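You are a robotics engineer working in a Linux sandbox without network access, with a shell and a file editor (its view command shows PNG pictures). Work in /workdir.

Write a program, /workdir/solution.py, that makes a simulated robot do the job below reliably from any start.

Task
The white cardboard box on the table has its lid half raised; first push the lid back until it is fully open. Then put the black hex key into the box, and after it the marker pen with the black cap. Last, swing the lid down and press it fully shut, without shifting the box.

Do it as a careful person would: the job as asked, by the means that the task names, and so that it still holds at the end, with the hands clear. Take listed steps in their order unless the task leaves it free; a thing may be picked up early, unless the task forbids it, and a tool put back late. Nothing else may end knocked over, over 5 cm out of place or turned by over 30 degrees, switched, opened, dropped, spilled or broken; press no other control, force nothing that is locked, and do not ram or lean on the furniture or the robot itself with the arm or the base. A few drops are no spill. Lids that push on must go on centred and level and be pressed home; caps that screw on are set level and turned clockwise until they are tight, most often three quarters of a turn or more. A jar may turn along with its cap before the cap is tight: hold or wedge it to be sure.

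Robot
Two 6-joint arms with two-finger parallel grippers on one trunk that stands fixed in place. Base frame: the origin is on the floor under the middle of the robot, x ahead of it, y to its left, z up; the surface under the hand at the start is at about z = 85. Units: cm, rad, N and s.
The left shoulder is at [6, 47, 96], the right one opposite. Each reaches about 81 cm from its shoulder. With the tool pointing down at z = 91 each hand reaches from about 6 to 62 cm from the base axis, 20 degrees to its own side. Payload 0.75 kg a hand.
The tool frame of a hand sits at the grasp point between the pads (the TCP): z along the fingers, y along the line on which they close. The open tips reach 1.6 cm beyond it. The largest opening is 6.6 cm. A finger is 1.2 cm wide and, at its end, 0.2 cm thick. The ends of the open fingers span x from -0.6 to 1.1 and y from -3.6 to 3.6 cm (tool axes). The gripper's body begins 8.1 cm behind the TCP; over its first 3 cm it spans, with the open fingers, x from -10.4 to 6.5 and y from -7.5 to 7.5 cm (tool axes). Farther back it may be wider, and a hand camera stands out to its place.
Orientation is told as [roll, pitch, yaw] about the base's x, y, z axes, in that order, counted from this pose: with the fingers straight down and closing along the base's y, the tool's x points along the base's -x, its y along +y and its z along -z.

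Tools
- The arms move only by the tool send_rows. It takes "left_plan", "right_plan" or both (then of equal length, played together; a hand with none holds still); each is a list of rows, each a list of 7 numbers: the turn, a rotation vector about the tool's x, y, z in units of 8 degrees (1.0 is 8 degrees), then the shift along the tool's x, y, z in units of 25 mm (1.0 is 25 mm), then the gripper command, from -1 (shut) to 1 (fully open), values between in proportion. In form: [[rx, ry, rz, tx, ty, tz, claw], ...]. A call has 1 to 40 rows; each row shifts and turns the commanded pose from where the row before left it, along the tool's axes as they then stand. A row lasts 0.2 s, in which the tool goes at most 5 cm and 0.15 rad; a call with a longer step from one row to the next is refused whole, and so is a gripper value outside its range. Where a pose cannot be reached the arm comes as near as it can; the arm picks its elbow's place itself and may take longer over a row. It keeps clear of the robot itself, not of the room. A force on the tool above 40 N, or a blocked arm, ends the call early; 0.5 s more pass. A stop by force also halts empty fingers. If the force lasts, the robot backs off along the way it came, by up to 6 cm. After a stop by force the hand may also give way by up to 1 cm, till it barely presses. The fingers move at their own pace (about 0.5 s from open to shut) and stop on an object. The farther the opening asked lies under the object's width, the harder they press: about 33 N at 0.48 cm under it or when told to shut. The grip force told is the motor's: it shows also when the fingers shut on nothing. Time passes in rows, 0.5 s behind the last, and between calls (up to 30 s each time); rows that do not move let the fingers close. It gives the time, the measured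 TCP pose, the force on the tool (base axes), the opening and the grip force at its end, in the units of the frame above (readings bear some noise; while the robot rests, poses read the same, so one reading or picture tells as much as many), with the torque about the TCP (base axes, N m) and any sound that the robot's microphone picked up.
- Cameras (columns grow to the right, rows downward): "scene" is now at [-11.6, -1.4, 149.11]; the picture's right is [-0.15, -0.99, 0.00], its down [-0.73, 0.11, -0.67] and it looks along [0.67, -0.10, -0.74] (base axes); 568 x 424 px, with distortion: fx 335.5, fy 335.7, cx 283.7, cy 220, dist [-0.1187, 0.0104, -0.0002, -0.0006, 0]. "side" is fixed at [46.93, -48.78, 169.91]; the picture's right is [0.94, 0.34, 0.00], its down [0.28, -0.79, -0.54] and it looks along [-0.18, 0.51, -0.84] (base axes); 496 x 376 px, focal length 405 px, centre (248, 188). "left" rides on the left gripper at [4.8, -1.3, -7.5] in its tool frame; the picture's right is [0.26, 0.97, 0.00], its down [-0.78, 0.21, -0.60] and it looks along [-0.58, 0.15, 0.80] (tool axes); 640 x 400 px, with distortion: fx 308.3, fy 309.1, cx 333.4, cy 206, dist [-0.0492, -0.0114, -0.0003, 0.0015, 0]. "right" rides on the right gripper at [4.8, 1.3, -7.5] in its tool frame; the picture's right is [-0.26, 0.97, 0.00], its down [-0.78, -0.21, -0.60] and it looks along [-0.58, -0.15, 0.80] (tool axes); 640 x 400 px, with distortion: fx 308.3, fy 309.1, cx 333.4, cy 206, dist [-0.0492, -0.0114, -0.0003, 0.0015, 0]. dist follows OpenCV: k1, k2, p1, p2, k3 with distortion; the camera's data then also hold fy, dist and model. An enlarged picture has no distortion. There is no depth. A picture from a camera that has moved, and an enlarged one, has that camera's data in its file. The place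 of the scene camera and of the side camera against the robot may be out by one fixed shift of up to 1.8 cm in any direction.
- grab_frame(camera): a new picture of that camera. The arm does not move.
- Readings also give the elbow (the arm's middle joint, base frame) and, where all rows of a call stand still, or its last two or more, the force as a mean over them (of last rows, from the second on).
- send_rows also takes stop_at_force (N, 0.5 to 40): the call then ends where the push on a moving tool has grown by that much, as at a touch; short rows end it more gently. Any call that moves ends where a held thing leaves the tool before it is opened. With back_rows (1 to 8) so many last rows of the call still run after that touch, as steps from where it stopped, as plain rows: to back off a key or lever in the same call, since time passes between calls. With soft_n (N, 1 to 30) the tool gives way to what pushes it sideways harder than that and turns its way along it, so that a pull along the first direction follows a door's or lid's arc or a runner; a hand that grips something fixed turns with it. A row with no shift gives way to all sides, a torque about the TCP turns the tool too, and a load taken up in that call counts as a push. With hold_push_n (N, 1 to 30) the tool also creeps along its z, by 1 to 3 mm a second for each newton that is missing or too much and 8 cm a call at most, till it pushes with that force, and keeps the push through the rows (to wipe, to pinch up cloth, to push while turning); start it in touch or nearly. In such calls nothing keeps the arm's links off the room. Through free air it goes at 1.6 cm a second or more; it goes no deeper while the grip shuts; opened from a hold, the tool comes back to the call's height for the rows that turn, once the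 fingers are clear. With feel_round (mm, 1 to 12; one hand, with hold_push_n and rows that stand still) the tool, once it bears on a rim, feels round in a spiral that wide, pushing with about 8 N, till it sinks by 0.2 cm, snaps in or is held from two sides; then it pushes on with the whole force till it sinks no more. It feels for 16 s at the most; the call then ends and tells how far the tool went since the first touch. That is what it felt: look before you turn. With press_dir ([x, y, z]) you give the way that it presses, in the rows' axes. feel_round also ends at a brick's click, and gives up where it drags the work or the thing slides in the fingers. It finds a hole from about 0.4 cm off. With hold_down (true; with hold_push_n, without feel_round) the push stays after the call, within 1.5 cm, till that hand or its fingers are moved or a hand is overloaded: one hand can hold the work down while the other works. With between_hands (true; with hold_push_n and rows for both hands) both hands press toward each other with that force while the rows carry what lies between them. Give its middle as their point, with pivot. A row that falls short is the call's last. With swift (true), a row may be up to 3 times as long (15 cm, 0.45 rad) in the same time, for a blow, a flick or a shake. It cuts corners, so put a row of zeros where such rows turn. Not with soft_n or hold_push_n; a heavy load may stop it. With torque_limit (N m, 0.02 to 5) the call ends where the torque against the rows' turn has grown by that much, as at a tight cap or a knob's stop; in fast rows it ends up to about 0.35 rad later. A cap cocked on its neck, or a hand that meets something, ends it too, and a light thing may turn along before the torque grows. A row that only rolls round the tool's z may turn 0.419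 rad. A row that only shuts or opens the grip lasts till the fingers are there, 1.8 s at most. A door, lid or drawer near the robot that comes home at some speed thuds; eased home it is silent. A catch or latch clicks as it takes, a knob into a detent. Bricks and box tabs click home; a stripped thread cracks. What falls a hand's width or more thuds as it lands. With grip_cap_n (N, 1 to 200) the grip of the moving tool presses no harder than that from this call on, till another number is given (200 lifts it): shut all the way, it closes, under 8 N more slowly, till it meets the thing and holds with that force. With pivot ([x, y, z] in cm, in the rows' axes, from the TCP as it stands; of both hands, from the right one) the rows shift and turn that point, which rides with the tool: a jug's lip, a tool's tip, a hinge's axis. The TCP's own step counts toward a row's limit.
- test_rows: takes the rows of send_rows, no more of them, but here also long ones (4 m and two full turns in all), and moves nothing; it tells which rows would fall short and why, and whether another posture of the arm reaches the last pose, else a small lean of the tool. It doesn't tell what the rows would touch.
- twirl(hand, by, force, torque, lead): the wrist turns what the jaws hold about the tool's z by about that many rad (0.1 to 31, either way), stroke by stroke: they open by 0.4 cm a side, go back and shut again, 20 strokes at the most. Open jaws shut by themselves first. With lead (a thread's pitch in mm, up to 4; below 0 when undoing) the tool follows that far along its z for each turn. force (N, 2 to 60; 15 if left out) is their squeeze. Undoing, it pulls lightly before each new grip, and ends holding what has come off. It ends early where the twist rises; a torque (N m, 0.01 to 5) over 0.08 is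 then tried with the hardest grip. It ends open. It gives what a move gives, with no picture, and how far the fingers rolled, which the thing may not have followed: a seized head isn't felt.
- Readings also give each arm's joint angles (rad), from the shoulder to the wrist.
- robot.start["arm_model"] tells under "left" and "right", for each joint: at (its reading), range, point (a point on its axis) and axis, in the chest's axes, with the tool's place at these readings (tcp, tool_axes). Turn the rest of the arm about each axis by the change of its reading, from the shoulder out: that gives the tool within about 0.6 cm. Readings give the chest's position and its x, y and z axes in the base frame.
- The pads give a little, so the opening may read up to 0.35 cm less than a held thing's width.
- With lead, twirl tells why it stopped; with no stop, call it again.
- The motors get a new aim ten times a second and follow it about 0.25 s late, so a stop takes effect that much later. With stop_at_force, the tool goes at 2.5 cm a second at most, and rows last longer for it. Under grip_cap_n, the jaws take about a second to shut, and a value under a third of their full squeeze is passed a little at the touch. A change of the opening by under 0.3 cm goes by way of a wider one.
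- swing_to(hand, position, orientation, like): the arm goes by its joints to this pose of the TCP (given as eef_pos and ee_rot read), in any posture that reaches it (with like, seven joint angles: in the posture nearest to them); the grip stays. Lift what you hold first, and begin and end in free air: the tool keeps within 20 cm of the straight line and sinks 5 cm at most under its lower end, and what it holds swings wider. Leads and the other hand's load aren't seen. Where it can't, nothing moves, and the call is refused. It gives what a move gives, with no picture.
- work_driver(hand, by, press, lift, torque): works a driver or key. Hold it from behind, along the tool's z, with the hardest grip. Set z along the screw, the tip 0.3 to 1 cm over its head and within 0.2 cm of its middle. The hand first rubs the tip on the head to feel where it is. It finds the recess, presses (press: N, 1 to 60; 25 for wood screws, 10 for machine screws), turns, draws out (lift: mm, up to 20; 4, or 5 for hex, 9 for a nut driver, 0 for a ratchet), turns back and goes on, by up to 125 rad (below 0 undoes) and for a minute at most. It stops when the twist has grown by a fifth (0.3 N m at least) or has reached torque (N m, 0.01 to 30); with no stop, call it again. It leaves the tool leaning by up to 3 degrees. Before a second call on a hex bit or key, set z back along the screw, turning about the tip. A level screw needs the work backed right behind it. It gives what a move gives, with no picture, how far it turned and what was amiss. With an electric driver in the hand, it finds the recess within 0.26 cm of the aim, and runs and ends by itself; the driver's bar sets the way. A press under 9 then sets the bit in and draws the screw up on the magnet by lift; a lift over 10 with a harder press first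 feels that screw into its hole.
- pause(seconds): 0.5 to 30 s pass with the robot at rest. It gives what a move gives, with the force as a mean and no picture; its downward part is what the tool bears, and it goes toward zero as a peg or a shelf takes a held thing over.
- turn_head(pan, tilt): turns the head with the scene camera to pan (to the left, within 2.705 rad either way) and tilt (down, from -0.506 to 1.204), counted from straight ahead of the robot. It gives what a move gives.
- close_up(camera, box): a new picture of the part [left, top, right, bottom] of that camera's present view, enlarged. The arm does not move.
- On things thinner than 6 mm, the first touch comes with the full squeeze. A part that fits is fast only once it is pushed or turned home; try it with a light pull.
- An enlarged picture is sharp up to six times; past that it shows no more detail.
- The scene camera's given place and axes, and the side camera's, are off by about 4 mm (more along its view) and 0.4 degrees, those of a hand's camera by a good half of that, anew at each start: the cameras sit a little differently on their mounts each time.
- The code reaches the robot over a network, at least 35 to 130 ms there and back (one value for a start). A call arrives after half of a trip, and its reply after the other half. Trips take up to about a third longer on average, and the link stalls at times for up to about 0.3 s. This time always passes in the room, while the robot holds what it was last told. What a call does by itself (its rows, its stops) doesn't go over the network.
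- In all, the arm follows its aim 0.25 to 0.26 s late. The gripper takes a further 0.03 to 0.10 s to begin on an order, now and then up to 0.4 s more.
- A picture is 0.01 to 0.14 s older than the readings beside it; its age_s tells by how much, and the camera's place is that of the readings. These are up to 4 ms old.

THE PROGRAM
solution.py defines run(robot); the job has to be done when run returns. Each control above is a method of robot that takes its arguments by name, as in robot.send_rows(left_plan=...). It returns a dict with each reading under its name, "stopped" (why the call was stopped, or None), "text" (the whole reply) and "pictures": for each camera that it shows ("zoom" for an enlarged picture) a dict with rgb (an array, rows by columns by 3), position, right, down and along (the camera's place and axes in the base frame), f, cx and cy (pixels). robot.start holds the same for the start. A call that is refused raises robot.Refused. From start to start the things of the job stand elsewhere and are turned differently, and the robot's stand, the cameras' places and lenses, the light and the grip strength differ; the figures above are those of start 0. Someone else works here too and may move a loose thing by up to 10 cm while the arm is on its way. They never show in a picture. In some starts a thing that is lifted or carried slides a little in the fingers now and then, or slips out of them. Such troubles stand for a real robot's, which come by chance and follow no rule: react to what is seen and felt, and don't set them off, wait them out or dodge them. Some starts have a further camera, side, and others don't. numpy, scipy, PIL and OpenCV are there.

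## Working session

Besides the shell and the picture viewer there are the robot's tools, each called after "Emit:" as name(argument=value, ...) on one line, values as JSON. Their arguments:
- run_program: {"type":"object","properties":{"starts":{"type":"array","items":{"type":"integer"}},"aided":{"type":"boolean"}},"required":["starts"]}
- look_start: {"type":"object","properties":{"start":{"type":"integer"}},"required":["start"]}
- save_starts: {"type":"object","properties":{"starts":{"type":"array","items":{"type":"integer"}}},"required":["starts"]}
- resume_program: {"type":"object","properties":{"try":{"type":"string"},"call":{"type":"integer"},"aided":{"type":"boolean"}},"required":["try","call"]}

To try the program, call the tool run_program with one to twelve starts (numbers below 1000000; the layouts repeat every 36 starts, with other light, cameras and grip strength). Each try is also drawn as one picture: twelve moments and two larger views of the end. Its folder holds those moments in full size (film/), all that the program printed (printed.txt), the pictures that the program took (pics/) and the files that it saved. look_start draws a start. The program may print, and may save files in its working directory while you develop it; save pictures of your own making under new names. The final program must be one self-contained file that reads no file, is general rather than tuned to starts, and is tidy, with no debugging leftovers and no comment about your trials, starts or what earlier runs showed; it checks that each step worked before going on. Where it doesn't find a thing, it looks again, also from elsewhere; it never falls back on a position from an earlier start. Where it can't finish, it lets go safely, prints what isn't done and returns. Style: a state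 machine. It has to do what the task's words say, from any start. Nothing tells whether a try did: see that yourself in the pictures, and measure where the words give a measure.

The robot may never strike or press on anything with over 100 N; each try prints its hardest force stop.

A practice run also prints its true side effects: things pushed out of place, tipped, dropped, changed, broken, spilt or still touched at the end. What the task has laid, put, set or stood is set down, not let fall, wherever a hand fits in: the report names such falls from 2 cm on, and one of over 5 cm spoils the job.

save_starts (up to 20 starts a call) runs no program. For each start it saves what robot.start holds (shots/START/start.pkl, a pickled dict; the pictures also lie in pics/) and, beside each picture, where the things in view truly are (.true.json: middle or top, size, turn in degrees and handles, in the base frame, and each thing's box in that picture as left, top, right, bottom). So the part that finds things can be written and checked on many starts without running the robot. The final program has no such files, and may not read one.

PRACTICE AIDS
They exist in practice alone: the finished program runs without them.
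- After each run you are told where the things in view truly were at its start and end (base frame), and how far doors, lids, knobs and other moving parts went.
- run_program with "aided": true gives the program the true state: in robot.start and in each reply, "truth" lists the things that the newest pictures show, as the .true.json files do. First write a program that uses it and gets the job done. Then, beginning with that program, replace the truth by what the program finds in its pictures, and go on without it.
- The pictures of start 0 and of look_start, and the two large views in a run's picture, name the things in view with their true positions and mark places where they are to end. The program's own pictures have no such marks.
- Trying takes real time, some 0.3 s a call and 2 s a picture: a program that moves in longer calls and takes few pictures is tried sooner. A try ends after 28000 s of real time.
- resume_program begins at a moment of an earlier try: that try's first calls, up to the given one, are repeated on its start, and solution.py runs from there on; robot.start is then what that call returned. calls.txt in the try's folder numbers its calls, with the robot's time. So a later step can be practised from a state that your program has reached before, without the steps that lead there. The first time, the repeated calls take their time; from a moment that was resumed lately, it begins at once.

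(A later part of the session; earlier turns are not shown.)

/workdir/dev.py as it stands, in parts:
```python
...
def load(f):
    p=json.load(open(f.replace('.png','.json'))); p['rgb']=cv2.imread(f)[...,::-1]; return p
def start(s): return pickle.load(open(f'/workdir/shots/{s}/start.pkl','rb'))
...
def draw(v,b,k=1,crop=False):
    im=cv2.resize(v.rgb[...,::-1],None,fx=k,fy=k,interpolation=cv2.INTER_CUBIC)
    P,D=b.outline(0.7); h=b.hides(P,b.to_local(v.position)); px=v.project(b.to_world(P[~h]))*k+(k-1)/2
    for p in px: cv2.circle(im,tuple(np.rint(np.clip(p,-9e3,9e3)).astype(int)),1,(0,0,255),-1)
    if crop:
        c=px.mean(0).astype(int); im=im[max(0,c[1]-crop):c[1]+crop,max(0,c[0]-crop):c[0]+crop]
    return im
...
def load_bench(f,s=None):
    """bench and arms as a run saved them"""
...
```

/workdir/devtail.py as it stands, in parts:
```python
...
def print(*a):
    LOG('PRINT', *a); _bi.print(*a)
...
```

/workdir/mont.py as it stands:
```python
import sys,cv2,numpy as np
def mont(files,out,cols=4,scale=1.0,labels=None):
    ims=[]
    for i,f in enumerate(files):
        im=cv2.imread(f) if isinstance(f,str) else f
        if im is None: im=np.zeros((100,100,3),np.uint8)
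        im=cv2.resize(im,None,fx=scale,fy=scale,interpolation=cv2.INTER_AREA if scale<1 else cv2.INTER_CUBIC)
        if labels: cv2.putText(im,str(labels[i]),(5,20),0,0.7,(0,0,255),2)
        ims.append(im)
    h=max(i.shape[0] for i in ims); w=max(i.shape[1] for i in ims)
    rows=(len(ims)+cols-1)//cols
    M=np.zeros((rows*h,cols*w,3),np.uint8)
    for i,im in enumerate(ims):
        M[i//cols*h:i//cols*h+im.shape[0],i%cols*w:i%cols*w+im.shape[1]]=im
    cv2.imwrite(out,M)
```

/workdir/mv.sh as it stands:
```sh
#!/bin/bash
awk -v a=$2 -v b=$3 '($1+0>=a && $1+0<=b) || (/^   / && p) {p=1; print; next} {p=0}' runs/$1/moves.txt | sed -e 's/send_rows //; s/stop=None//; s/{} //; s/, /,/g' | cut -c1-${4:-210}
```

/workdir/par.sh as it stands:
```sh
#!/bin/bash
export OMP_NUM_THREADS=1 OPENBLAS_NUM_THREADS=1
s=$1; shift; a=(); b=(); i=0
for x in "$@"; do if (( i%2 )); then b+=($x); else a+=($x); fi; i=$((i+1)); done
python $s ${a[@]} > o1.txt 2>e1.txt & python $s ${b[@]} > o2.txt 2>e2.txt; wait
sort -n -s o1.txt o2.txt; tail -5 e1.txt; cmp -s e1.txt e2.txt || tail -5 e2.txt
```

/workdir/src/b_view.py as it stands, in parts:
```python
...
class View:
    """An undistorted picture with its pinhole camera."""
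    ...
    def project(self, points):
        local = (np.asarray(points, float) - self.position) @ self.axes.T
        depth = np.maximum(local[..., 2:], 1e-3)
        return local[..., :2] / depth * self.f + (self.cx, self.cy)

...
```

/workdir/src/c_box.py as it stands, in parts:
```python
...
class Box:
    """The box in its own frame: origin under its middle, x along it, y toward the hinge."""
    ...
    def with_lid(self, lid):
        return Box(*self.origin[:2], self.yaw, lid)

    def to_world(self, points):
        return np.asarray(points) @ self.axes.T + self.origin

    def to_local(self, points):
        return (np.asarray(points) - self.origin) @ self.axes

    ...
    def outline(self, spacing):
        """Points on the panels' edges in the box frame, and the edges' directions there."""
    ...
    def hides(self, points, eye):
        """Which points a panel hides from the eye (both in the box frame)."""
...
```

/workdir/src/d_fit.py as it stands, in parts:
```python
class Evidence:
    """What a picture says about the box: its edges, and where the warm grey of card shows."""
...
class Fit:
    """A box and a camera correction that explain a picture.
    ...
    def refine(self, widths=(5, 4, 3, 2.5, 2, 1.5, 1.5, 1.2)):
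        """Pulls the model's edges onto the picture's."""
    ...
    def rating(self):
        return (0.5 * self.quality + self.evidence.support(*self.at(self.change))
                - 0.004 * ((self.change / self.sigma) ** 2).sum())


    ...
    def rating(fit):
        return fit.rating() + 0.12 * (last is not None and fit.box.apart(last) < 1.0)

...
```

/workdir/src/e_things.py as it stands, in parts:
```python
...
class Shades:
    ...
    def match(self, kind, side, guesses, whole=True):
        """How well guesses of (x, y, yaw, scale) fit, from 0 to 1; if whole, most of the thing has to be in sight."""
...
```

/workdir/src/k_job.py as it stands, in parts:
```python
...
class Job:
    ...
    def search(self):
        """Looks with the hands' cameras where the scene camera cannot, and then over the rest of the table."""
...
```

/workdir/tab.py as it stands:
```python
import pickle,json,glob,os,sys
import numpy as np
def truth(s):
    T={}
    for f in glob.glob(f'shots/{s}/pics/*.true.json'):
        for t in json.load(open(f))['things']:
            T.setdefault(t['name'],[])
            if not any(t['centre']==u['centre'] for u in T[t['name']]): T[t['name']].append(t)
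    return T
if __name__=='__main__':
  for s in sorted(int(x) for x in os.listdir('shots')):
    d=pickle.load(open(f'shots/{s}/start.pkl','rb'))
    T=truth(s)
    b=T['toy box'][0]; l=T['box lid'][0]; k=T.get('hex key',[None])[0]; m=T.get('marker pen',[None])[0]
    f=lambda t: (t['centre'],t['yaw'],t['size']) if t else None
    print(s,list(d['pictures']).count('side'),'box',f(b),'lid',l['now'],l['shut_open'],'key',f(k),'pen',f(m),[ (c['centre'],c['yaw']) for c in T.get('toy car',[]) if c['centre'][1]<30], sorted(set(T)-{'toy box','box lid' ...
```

View /workdir/runs/015_start11/film.png

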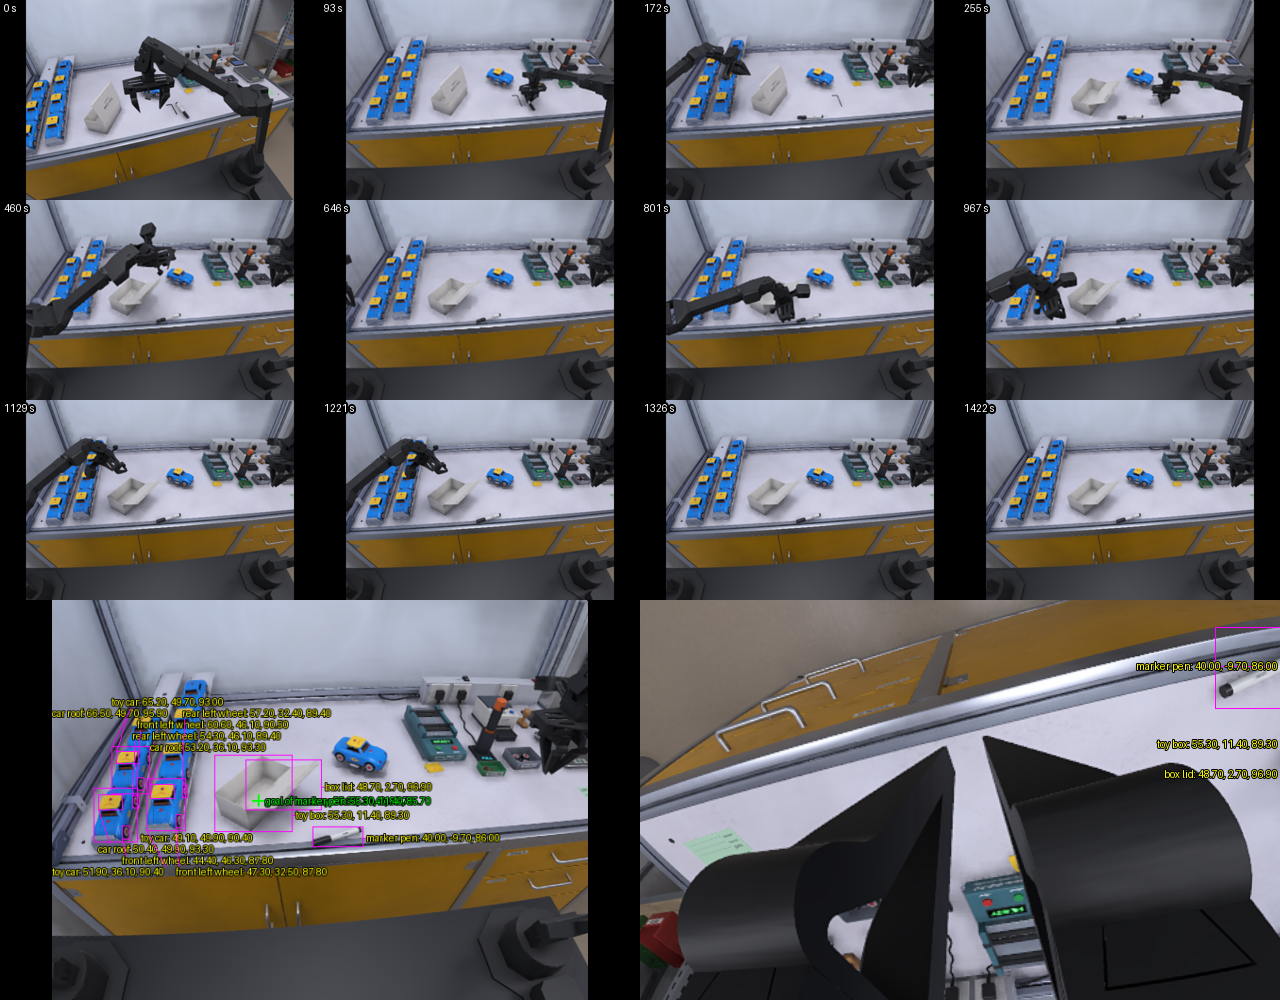

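```bash
cd /workdir && ./mv.sh 015_start11 193 214 200 | sed 's/ key=.*//' ; echo; ./mv.sh 015_start11 364 378 200 | sed 's/ key=.*//'; echo; ./mv.sh 015_start7 360 384 200 | sed 's/ key=.*//'; grep -E "^\[(19[3-9]|20[0-9]|21[0-4]) " runs/015_start11/log.txt | cut -c1-170
```

```text
193 339.9 grab_frame left rows=0 {'camera': 'left'} p=None r=None F=None o=None g=None  lid=150.0 box=[54.9,10.0,89.3]
194 344.1 left rows=4 p=[37.34,-8.96,96.91] r=[-0.297,-0.607,-0.152] F=[-5.5,12.6,1.4] o=2.48 g=0.0  lid=150.0 box=[54.9,10.0,89.3]
195 345.3 left rows=2 p=[38.11,-10.68,98.04] r=[-0.356,-0.634,-0.119] F=[-12.5,26.8,-4.6] o=2.48 g=0.1  lid=150.0 box=[54.9,10.0,89.3]
196 346.4 left rows=2 p=[39.42,-12.57,99.56] r=[-0.41,-0.684,-0.096] F=[-12.7,28.8,-6.0] o=2.48 g=0.0  lid=150.0 box=[54.9,10.0,89.3]
197 348.0 left rows=5 p=[46.11,-11.09,90.29] r=[-0.345,-0.662,-0.129] F=[-18.5,30.4,-1.9] o=2.48 g=0.0  lid=150.0 box=[54.9,10.0,89.3]
198 349.0 left rows=2 p=[45.37,-9.83,88.84] r=[-0.272,-0.595,-0.159] F=[10.7,-18.8,-0.2] o=2.48 g=0.1  lid=150.0 box=[54.9,10.0,89.3]
199 350.0 left rows=2 p=[45.27,-9.36,88.62] r=[-0.249,-0.583,-0.162] F=[19.4,-31.9,-3.4] o=2.48 g=0.1  lid=150.0 box=[54.9,10.0,89.3]
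200 351.0 left rows=2 p=[45.16,-9.48,90.06] r=[-0.265,-0.592,-0.155] F=[15.2,-24.9,-2.4] o=2.48 g=0.1  lid=150.0 box=[54.9,10.0,89.3]
201 351.0 grab_frame left rows=0 {'camera': 'left'} p=None r=None F=None o=None g=None  lid=150.0 box=[54.9,10.0,89.3]
202 352.4 left rows=3 p=[45.27,-10.03,90.2] r=[-0.295,-0.613,-0.145] F=[7.1,-13.4,2.3] o=2.48 g=0.1  lid=150.0 box=[54.9,10.0,89.3]
203 354.1 left rows=5 p=[45.34,-10.02,87.61] r=[-0.276,-0.604,-0.154] F=[-14.9,26.7,1.8] o=2.48 g=0.0  lid=150.0 box=[54.9,10.0,89.3]
204 355.1 left rows=2 p=[45.44,-10.14,86.76] r=[-0.271,-0.604,-0.157] F=[-16.2,27.6,2.3] o=2.48 g=0.1  lid=150.0 box=[54.9,10.0,89.3]
205 356.1 left rows=2 p=[45.57,-10.31,86.78] r=[-0.278,-0.606,-0.15] F=[-15.4,24.2,3.6] o=2.48 g=0.2  lid=150.0 box=[54.9,10.0,89.3]
206 358.7 left rows=10 {'hold_push_n': 2.0} p=[45.65,-10.45,86.76] r=[-0.29,-0.609,-0.143] F=[-9.9,14.6,6.8] o=2.48 g=0.3  lid=150.0 box=[54.9,10.0,89.3]
207 361.0 left rows=3 p=[43.76,-7.08,86.78] r=[-0.284,-0.613,-0.148] F=[16.7,-26.2,2.6] o=2.42 g=0.0  lid=150.0 box=[54.9,10.0,89.3]
208 362.4 left rows=4 p=[40.75,-3.25,87.24] r=[-0.26,-0.586,-0.145] F=[12.6,-20.7,-2.8] o=2.48 g=0.1  lid=150.0 box=[55.1,10.8,89.3]
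209 363.9 left rows=4 p=[38.66,-0.24,90.42] r=[-0.312,-0.627,-0.117] F=[10.5,-18.8,-3.1] o=2.48 g=0.0  lid=150.0 box=[55.1,10.8,89.3]
210 365.1 left rows=3 p=[36.46,3.14,91.61] r=[-0.317,-0.63,-0.115] F=[9.8,-16.9,-1.4] o=2.48 g=0.2  lid=150.0 box=[55.1,10.8,89.3]
211 366.4 left rows=3 p=[34.13,6.38,92.87] r=[-0.316,-0.632,-0.126] F=[8.4,-16.1,-2.2] o=2.48 g=0.0  lid=150.0 box=[55.1,10.8,89.3]
212 368.0 left rows=5 p=[32.23,16.77,101.42] r=[-0.265,-0.536,-0.089] F=[8.5,-13.6,1.0] o=2.48 g=0.1  lid=150.0 box=[55.1,10.8,89.3]
213 369.6 left rows=5 p=[30.57,27.7,108.96] r=[-0.173,-0.421,-0.063] F=[-0.8,-1.3,-10.3] o=2.48 g=0.1  lid=150.0 box=[55.1,10.8,89.3]
214 371.2 left rows=5 p=[29.06,38.03,118.09] r=[-0.115,-0.358,-0.016] F=[-0.4,-1.7,-9.3] o=2.48 g=0.1  lid=150.0 box=[55.1,10.8,89.3]

364 625.5 grab_frame left rows=0 {'camera': 'left'} p=None r=None F=None o=None g=None  lid=150.0 box=[55.2,10.8,89.3]
365 629.6 left rows=4 p=[30.29,1.6,98.04] r=[0.236,0.07,-1.548] F=[-7.4,14.8,-1.9] o=2.52 g=0.1  lid=150.0 box=[55.2,10.8,89.3]
366 630.8 left rows=2 p=[31.1,-0.04,97.91] r=[0.238,0.066,-1.548] F=[-12.1,25.9,-7.9] o=2.52 g=0.1  lid=150.0 box=[55.2,10.8,89.3]
367 632.1 left rows=3 p=[36.56,0.44,91.7] r=[0.148,0.093,-1.612] F=[-14.5,25.0,-3.0] o=2.52 g=0.3  lid=150.0 box=[55.2,10.8,89.3]
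368 632.9 left rows=1 p=[36.72,0.16,91.35] r=[0.154,0.082,-1.618] F=[4.3,-7.5,6.1] o=2.52 g=0.0  lid=150.0 box=[55.2,10.8,89.3]
369 632.9 grab_frame left rows=0 {'camera': 'left'} p=None r=None F=None o=None g=None  lid=150.0 box=[55.2,10.8,89.3]
370 634.6 left rows=3 p=[34.65,3.61,91.61] r=[0.194,0.035,-1.625] F=[13.1,-22.1,0.9] o=2.52 g=0.0  lid=150.0 box=[55.3,11.4,89.3]
371 636.0 left rows=4 p=[32.35,6.89,95.75] r=[0.278,-0.075,-1.631] F=[10.4,-17.4,1.3] o=2.52 g=0.2  lid=150.0 box=[55.3,11.4,89.3]
372 637.2 left rows=3 p=[30.2,10.05,97.84] r=[0.328,-0.152,-1.644] F=[8.9,-15.2,2.3] o=2.52 g=0.1  lid=150.0 box=[55.3,11.4,89.3]
373 638.5 left rows=3 p=[27.96,13.45,100.09] r=[0.403,-0.227,-1.661] F=[8.5,-14.2,3.7] o=2.52 g=0.1  lid=150.0 box=[55.3,11.4,89.3]
374 639.9 left rows=3 p=[25.91,16.79,101.9] r=[0.462,-0.298,-1.689] F=[7.6,-13.1,3.9] o=2.52 g=0.0  lid=150.0 box=[55.3,11.4,89.3]
375 641.1 left rows=3 p=[23.77,19.87,104.34] r=[0.536,-0.375,-1.721] F=[6.7,-11.0,4.5] o=2.52 g=0.0  lid=150.0 box=[55.3,11.4,89.3]
376 642.8 left rows=5 p=[25.43,27.93,106.94] r=[0.239,-0.419,-1.22] F=[0.9,-3.0,-10.5] o=2.52 g=0.1  lid=150.0 box=[55.3,11.4,89.3]
377 644.4 left rows=5 p=[26.97,35.92,111.3] r=[0.019,-0.344,-0.707] F=[-5.1,1.4,-11.6] o=2.52 g=0.1  lid=150.0 box=[55.3,11.4,89.3]
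378 646.0 left rows=5 p=[28.55,41.7,113.7] r=[-0.044,-0.213,-0.337] F=[-7.8,-0.7,-12.0] o=2.52 g=0.1  lid=150.0 box=[55.3,11.4,89.3]

360 692.6 left rows=4 p=[31.65,-14.61,95.64] r=[0.056,0.827,2.428] F=[-4.9,14.0,1.9] o=2.55 g=0.0  lid=150.0 box=[43.0,13.7,89.3]
361 693.9 left rows=2 p=[32.62,-17.19,95.63] r=[0.07,0.845,2.437] F=[-8.3,30.0,-3.5] o=2.55 g=0.0  lid=150.0 box=[43.0,13.7,89.3]
362 694.9 left rows=2 p=[36.75,-17.04,92.59] r=[0.182,0.803,2.41] F=[-11.6,27.3,-0.5] o=2.55 g=0.1  lid=150.0 box=[43.0,13.7,89.3]
363 696.2 left rows=3 p=[35.2,-13.49,89.82] r=[0.078,0.577,2.363] F=[1.7,-4.7,-8.3] o=2.55 g=0.1  lid=150.0 box=[43.0,13.7,89.3]
364 697.6 left rows=4 p=[35.2,-13.53,92.79] r=[0.089,0.614,2.374] F=[14.1,-31.6,-0.3] o=2.55 g=0.0  lid=149.4 box=[43.0,13.7,89.3]
365 697.6 grab_frame left rows=0 {'camera': 'left'} p=None r=None F=None o=None g=None  lid=148.8 box=[43.0,13.7,89.3]
366 699.0 left rows=3 p=[35.21,-14.06,93.3] r=[0.105,0.644,2.38] F=[-2.2,5.3,1.6] o=2.55 g=0.0  lid=149.5 box=[43.0,13.7,89.3]
367 700.7 left rows=5 p=[35.29,-14.27,89.97] r=[0.091,0.618,2.372] F=[-7.1,16.8,1.3] o=2.55 g=0.1  lid=150.0 box=[43.0,13.7,89.3]
368 701.5 left rows=1 p=[35.28,-14.34,89.61] r=[0.096,0.619,2.372] F=[-5.4,11.7,1.9] o=2.55 g=0.0  lid=150.0 box=[43.0,13.7,89.3]
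369 702.3 left rows=1 p=[35.35,-14.2,89.17] r=[0.091,0.613,2.373] F=[-4.7,11.5,2.6] o=2.55 g=0.0  lid=150.0 box=[43.0,13.7,89.3]
370 703.2 left rows=1 p=[35.43,-14.18,88.46] r=[0.086,0.606,2.37] F=[-13.4,29.3,-0.7] o=2.55 g=0.0  lid=150.0 box=[43.0,13.7,89.3]
371 705.8 left rows=10 {'hold_push_n': 2.0} p=[35.62,-14.48,87.01] r=[0.091,0.619,2.374] F=[0.4,-3.6,11.9] o=2.55 g=0.2  lid=150.0 box=[43.0,13.7,89.3]
372 707.6 left rows=3 p=[34.25,-11.22,87.06] r=[0.082,0.613,2.367] F=[12.6,-26.5,-2.8] o=2.51 g=0.0  lid=150.0 box=[43.0,13.7,89.3]
373 709.2 left rows=5 p=[32.77,-8.33,92.62] r=[0.128,0.677,2.4] F=[8.5,-21.3,-2.0] o=2.55 g=0.0  lid=131.1 box=[42.7,14.1,89.3]
374 710.8 left rows=4 p=[31.16,-5.34,96.32] r=[0.136,0.721,2.398] F=[8.8,-20.7,-2.0] o=2.55 g=0.1  lid=104.4 box=[42.3,14.8,89.3]
375 712.0 left rows=3 p=[29.69,-2.67,99.44] r=[0.157,0.752,2.41] F=[8.3,-17.5,-1.7] o=2.55 g=0.1  lid=92.4 box=[42.3,14.9,89.3]
376 713.2 left rows=3 p=[28.15,0.66,102.14] r=[0.178,0.778,2.417] F=[5.8,-17.2,1.6] o=2.55 g=0.0  lid=89.0 box=[42.3,15.0,89.3]
377 714.5 left rows=3 p=[26.83,3.62,105.23] r=[0.196,0.826,2.431] F=[6.8,-15.5,1.3] o=2.55 g=0.0  lid=89.0 box=[42.3,15.0,89.3]
378 715.5 left rows=2 p=[25.88,5.49,107.24] r=[0.202,0.831,2.44] F=[7.7,-15.1,2.5] o=2.55 g=0.0  lid=89.0 box=[42.3,15.0,89.3]
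379 716.6 left rows=2 p=[24.76,7.51,108.89] r=[0.229,0.861,2.452] F=[4.9,-13.6,2.8] o=2.55 g=0.1  lid=89.0 box=[42.3,15.0,89.3]
380 718.4 left rows=5 p=[25.1,13.44,110.39] r=[0.569,0.576,3.054] F=[6.1,-13.3,4.5] o=2.55 g=0.0  lid=89.0 box=[42.3,15.0,89.3]
381 720.2 left rows=6 p=[25.74,19.29,111.41] r=[0.651,0.244,-2.768] F=[2.8,-7.1,-2.8] o=2.55 g=0.1  lid=89.0 box=[42.3,15.0,89.3]
382 722.0 left rows=6 p=[26.27,24.92,112.43] r=[0.592,-0.051,-2.311] F=[2.0,-2.5,-9.0] o=2.55 g=0.0  lid=89.0 box=[42.3,15.0,89.3]
383 723.7 left rows=5 p=[27.09,30.74,113.99] r=[0.461,-0.256,-1.822] F=[1.9,-3.0,-9.6] o=2.55 g=0.0  lid=89.0 box=[42.3,15.0,89.3]
384 725.3 left rows=5 p=[27.47,35.33,115.05] r=[0.314,-0.335,-1.377] F=[0.3,-1.6,-8.9] o=2.55 g=0.1  lid=89.0 box=[42.3,15.0,89.3]
[193   340s]   look_for hex key [ 48.41 -14.02] yaw 340 side 1 sc 0.99 | err [ 1.64 -1.96] 0 z 85.2 (0.3s)
[193   340s]   plan_carry l cost 3.64 grip [ 0.   -0.65 -0.18  0.42] (2.1s)
[194   344s]   grip 2.5 -> 2.48 (0.0s)
[194   344s]   plan_route left cost 1.22 to [ 44.37 -11.79  91.28  -0.28   0.56  -0.37] (0.2s)
[200   351s]   settle off 0.16 (0.0s)
[201   351s]   still_lies True hex key [ 48.41 -14.02] yaw 340 side 1 sc 0.89 | err [ 1.64 -1.96] 0 z 85.2 (0.0s)
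[204   355s]   settle off 0.12 (0.0s)
[205   356s] press_down [ 44.8  -12.54  87.97  -0.28   0.57  -0.37]
[206   359s]   press_down [ 44.87 -12.69  87.94  -0.28   0.57  -0.38] tipz 1.59 F [-9.9, 14.6, 6.8] (0.0s)
[206   359s] PRINT FETCH: the left hand does not rest on the table
[206   359s] recover ========== cpu 157
[206   359s] survey ========== cpu 157
[206   359s]   plan_route left cost 21.06 to [ 28.    47.   115.99   0.     0.     0.  ] (0.4s)
[206   359s]   plan_route left cost 21.44 to [ 28.    47.   115.99   0.     0.     0.  ] (0.4s)
[206   359s]   plan_route left cost 22.06 to [ 28.    47.   115.99   0.     0.     0.  ] (0.4s)
```

```bash
cd /workdir
cat > t8.py <<'E'
# true hand poses from calibration pictures
from dev import *
import re
def looks(run):
    L=[l for l in open(run+'/moves.txt') if re.match(r'\d',l)]; s=int(run.split('start')[1]); T=truth(s%36)['toy box'][0]
    files={h:sorted(glob.glob(f'{run}/pics/*_{h}.png'),key=lambda f:int(f.split('/')[-1].split('_')[0]))[1:] for h in ('left','right')}; k=Counter(); last={}; prev={}
    for i,l in enumerate(L):
        w=l.split(); h=w[3]
        if w[2]=='send_rows':
            prev[h]=last.get(h); last[h]=[np.array(eval(re.search(x+r'=(\[.*?\])',l).group(1))) for x in (' p',' r')]
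        if w[2]=='grab_frame' and 'scene' not in l:
            f=files[h][k[h]]; k[h]+=1
            b=eval(re.search(r'box=(\[.*?\])',l).group(1)); lid=float(re.search(r'lid=(\S+)',l).group(1))
            if np.abs(np.array(b[:2])-T['centre'][:2]).max()<0.15: yield s,h,f,last[h],Box(*b[:2],np.radians(T['yaw']),np.radians(lid)),'scene' in L[i-1]
if __name__=='__main__':
  for run in sys.argv[1:]:
    out=[]
    for s,h,f,(p,r),box,cal in looks('runs/'+run):
        v=View(load(f)); ev=Evidence(v,box)
        fit=max((Fit(ev,box,[0,0,0,0.003,.04,.04,.04,1.,1.,1.],p).search().refine() for _ in range(2)),key=lambda f:f.rating())
        sd=np.sqrt(np.diag(fit.covariance))[4:]
        if fit.quality>0.55 and fit.seen>0.5 and sd[3:].max()<0.25:
            out.append((run,h,p,r,fit.change[4:],fit.covariance[4:,4:]))
            print(run,h[0],f[-14:-9],int(cal),p,r,'|',np.degrees(fit.change[4:7]),fit.change[7:],f'q{fit.quality:.2f}',flush=True)
    pickle.dump(out,open(f'v/cal_{run}.pkl','wb'))
E
./par.sh t8.py 015_start6 015_start7 015_start12 015_start11 014_start16 014_start25 012_start0 012_start2 014_start7 014_start12 > v/t8.txt; wc -l v/t8.txt; grep -E "015_start(6|7|12)" v/t8.txt | sort -k1,2 -s | cut -c5-; python -c "
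import pickle;d=pickle.load(open('shots/0/start.pkl','rb'));import numpy as np;np.set_printoptions(precision=3,suppress=True)
for k,v in d['arm_model']['left'].items(): print(k,np.array(v))"
```

```text
57 v/t8.txt
start12 l s/106 1 [ 46.47  16.54 114.83] [0.17 0.47 2.96] | [ 0.28 -0.15  0.44] [-0.17 -0.2   0.29] q0.78
start12 l s/115 1 [ 49.95  23.37 108.66] [ 0.15 -0.29 -1.6 ] | [-0.62 -0.22  0.58] [-0.05 -0.13  0.17] q0.78
start12 l s/357 1 [ 48.34  18.23 107.79] [ 0.27  0.27 -2.65] | [-0.68 -0.11 -0.29] [-0.08  0.2   0.35] q0.65
start12 l s/419 0 [ 47.65  11.7  101.97] [-0.3  -0.31 -0.88] | [-0.45 -0.45  0.25] [-0.1   0.04  0.26] q0.80
start12 l s/439 1 [ 49.21  12.65 115.61] [ 0.13  0.8  -3.08] | [-0.35 -0.86 -0.53] [-0.54 -0.12  0.18] q0.79
start12 r /027_ 1 [ 45.66  -4.79 110.83] [-0.06  0.62 -2.79] | [-2.15 -1.38  1.36] [0.01 0.01 0.14] q0.70
start12 r /277_ 1 [ 29.88   6.09 111.5 ] [ 0.35 -0.69  0.66] | [-2.48 -1.9   0.65] [-0.35  0.32  0.49] q0.65
start12 r /335_ 0 [ 50.02  -1.19 100.94] [-0.09  0.73 -2.04] | [-1.46 -1.2   1.91] [-0.13 -0.06 -0.08] q0.66
start6 l s/025 1 [ 37.79  13.36 110.87] [ 0.25  0.06 -1.76] | [ 3.02 -1.82  1.5 ] [ 0.15 -0.28  0.81] q0.71
start6 l s/031 0 [ 48.75  22.85 115.1 ] [ 0.35  0.57 -2.35] | [ 1.47 -0.67  1.17] [ 0.42 -0.31  0.3 ] q0.81
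start6 l s/057 1 [ 35.9   12.08 110.38] [ 0.38  0.12 -1.97] | [ 0.63 -2.22  0.85] [0.15 0.66 0.51] q0.74
start6 l s/153 0 [ 36.21  10.77 105.36] [-0.05 -0.03 -0.85] | [ 2.5  -1.48  1.52] [ 0.42  0.11 -0.06] q0.73
start6 l s/160 0 [ 51.47  21.77 102.22] [ 0.12 -0.18 -1.74] | [2.46 0.36 1.12] [ 0.55 -0.02 -0.  ] q0.84
start6 l s/179 1 [ 30.8    8.77 114.93] [-0.27 -0.24 -0.07] | [ 1.8  -1.73  1.51] [ 0.15  0.23 -0.25] q0.73
start6 l s/222 1 [ 34.8   13.   117.34] [ 0.42  0.09 -1.91] | [ 0.73 -1.29  1.95] [0.2  0.8  1.12] q0.62
start6 l s/268 1 [ 39.99  10.83 110.73] [ 0.53  0.32 -1.98] | [ 1.67 -2.85  1.49] [-0.13 -0.42  0.44] q0.78
start6 l s/310 1 [ 34.35  14.71 117.23] [ 0.37  0.02 -1.75] | [ 4.4  -2.08  1.91] [-0.07 -1.12  1.17] q0.63
start6 l s/354 1 [ 41.43  11.98 112.44] [ 0.21  0.64 -2.86] | [ 1.73 -2.39  1.36] [-0.24 -0.53  0.43] q0.76
start6 l s/397 1 [ 35.98  15.21 121.26] [-0.57 -0.09 -0.02] | [ 2.02 -0.93  1.21] [-0.23  0.46 -0.28] q0.75
start6 l s/436 1 [ 38.31  11.63 110.  ] [-0.35 -0.14 -0.35] | [2.91 3.63 0.78] [1.42 0.22 0.55] q0.63
start6 r /116_ 1 [ 45.41  -2.99 112.77] [-0.44  0.7   3.02] | [ 2.36  1.8  -1.26] [0.21 0.37 0.5 ] q0.72
start6 r /127_ 1 [ 35.32  -3.21 111.01] [ 0.46 -0.11 -0.  ] | [ 2.08  0.67 -1.15] [-0.56 -0.08  0.11] q0.75
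start7 l s/022 1 [ 35.7   13.91 111.24] [ 0.06  0.   -1.76] | [0.52 0.86 2.1 ] [-0.28 -0.2  -1.37] q0.61
start7 l s/228 0 [ 40.34  17.17 107.48] [-0.03 -0.04 -0.71] | [1.17 3.34 1.58] [-0.05  0.22  0.13] q0.65
start7 r /083_ 1 [ 34.52   6.63 113.07] [ 0.64  0.5  -0.95] | [ 2.49  1.8  -2.82] [-0.36 -0.22  0.77] q0.63
start7 r /253_ 0 [29.67 -4.92 98.97] [ 0.15 -0.16  0.36] | [ 0.97  0.18 -3.92] [-0.42  0.23  0.52] q0.69
at [ 1.046  0.297  0.     0.86  -0.001  1.996  1.044]
range [[-3.054  3.054]
 [-1.815  1.222]
 [ 0.     0.   ]
 [ 0.035  3.107]
 [-3.054  3.054]
 [-1.833  2.199]
 [-3.054  3.054]]
point [[ 6.   47.   -4.81]
 [ 6.   47.    0.  ]
 [ 6.   47.    0.  ]
 [13.26 34.47 26.94]
 [22.44 18.62 34.98]
 [27.03 10.7  39.  ]
 [26.97 10.81 28.53]]
axis [[ 0.     0.    -1.   ]
 [ 0.865  0.501  0.   ]
 [ 0.     0.     0.   ]
 [ 0.865  0.501  0.   ]
 [-0.459  0.792 -0.402]
 [ 0.865  0.502  0.001]
 [ 0.005 -0.011  1.   ]]
slides [False False False False False False False]
tcp [26.93 10.91 19.03]
tool_axes [[-1.     0.     0.004]
 [ 0.     1.     0.011]
 [-0.004  0.011 -1.   ]]
```

```bash
cd /workdir && cat > t9.py <<'E'
from t8 import *
ims=[]
for s,h,f,(p,r),box,cal in looks('runs/015_start6'):
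    if not any(k in f for k in ('222_','310_','436_','057_')): continue
    v=View(load(f)); ev=Evidence(v,box); res=[]
    for _ in range(4):
        fit=Fit(ev,box,[0,0,0,0.003,.04,.04,.04,1.,1.,1.],p).search().refine(); res.append(fit)
        print(f[-12:],np.degrees(fit.change[4:7]),fit.change[7:],f'q{fit.quality:.2f} r{fit.rating():.2f}')
    fit=max(res,key=lambda f:f.rating())
    ims.append(draw(fit.view,box,1))
mont(ims,'v/a.png',2,1)
E
python t9.py
```

```text
057_left.png [ 0.63 -2.21  0.85] [0.15 0.66 0.52] q0.74 r1.78
057_left.png [ 0.61 -2.22  0.83] [0.15 0.67 0.51] q0.74 r1.78
057_left.png [ 0.6  -2.2   0.83] [0.16 0.67 0.51] q0.74 r1.78
057_left.png [ 0.58 -2.2   0.81] [0.16 0.69 0.51] q0.74 r1.78
222_left.png [ 0.48 -1.81  1.66] [0.07 0.79 0.8 ] q0.69 r1.60
222_left.png [ 0.53 -1.81  1.64] [0.08 0.75 0.78] q0.70 r1.60
222_left.png [ 0.77 -1.27  1.95] [0.2  0.78 1.14] q0.62 r1.51
222_left.png [ 0.45 -1.8   1.63] [0.09 0.81 0.79] q0.69 r1.61
310_left.png [ 4.41 -2.07  1.93] [-0.08 -1.13  1.19] q0.63 r1.71
310_left.png [ 4.72 -2.07  1.95] [-0.09 -1.25  1.31] q0.63 r1.70
310_left.png [ 4.63 -2.08  1.94] [-0.09 -1.21  1.26] q0.63 r1.69
310_left.png [ 4.64 -2.06  1.92] [-0.08 -1.21  1.25] q0.63 r1.70
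436_left.png [2.92 3.61 0.8 ] [1.41 0.22 0.54] q0.63 r1.60
436_left.png [2.91 3.64 0.78] [1.43 0.23 0.55] q0.63 r1.60
436_left.png [2.83 3.3  0.8 ] [1.34 0.24 0.44] q0.58 r1.59
436_left.png [2.86 3.48 0.78] [1.38 0.24 0.49] q0.60 r1.59
```

View /workdir/v/a.png

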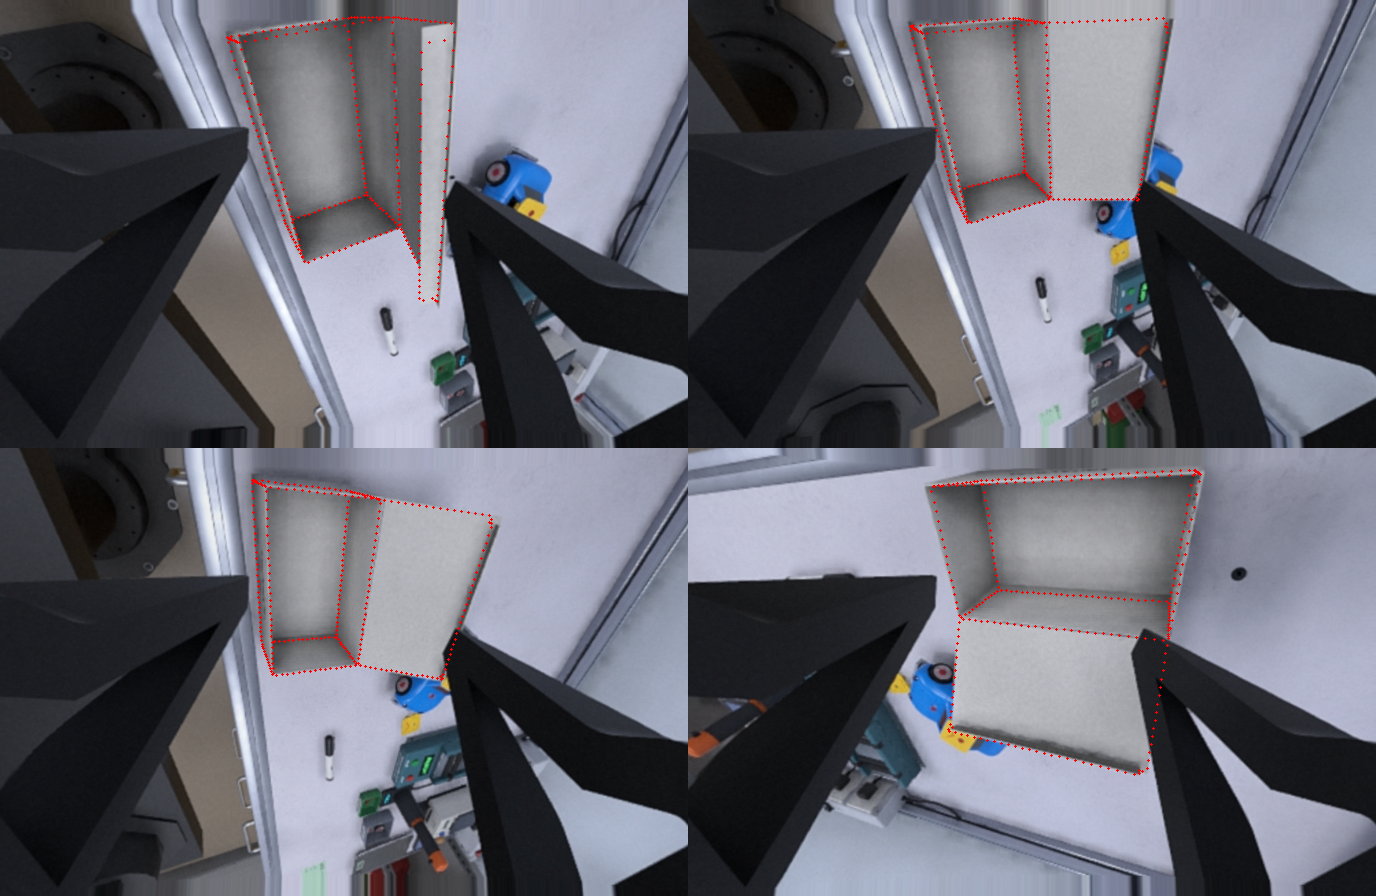

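```bash
cd /workdir && cat > t9.py <<'E'
from t8 import *
ims=[]
def lines(v,b,k):
    im=cv2.resize(cv2.normalize(np.clip(v.rgb[...,::-1],60,235),None,0,255,cv2.NORM_MINMAX),None,fx=k,fy=k,interpolation=cv2.INTER_CUBIC)
    P,D=b.outline(1.0); h=b.hides(P,b.to_local(v.position)); px=v.project(b.to_world(P[~h]))*k+(k-1)/2
    for p in px: cv2.circle(im,tuple(np.rint(np.clip(p,-9e3,9e3)).astype(int)),1,(0,0,255),-1)
    lo=np.maximum(px.min(0)-25,0).astype(int); hi=(px.max(0)+25).astype(int)
    return im[lo[1]:hi[1],lo[0]:hi[0]]
for run,f in (('014_start7','076_zoom'),('014_start12','083_zoom')):
    v=View(load(f'runs/{run}/pics/{f}.png')); b,_=load_bench(sorted(glob.glob(f'runs/{run}/bench_*.pkl'))[0]); box=b.box.with_lid(Box.OPEN)
    fit=Fit(Evidence(v,box),box,[.5,.5,.02,0.001,.006,.006,.006,0,0,.7]).search((4,2),400).refine((4,3,2.5,2,2,1.5,1.5))
    ims.append(lines(fit.view,fit.box,2))
mont(ims,'v/a.png',2,1)
E
python t9.py
```

```text
(no output)
```

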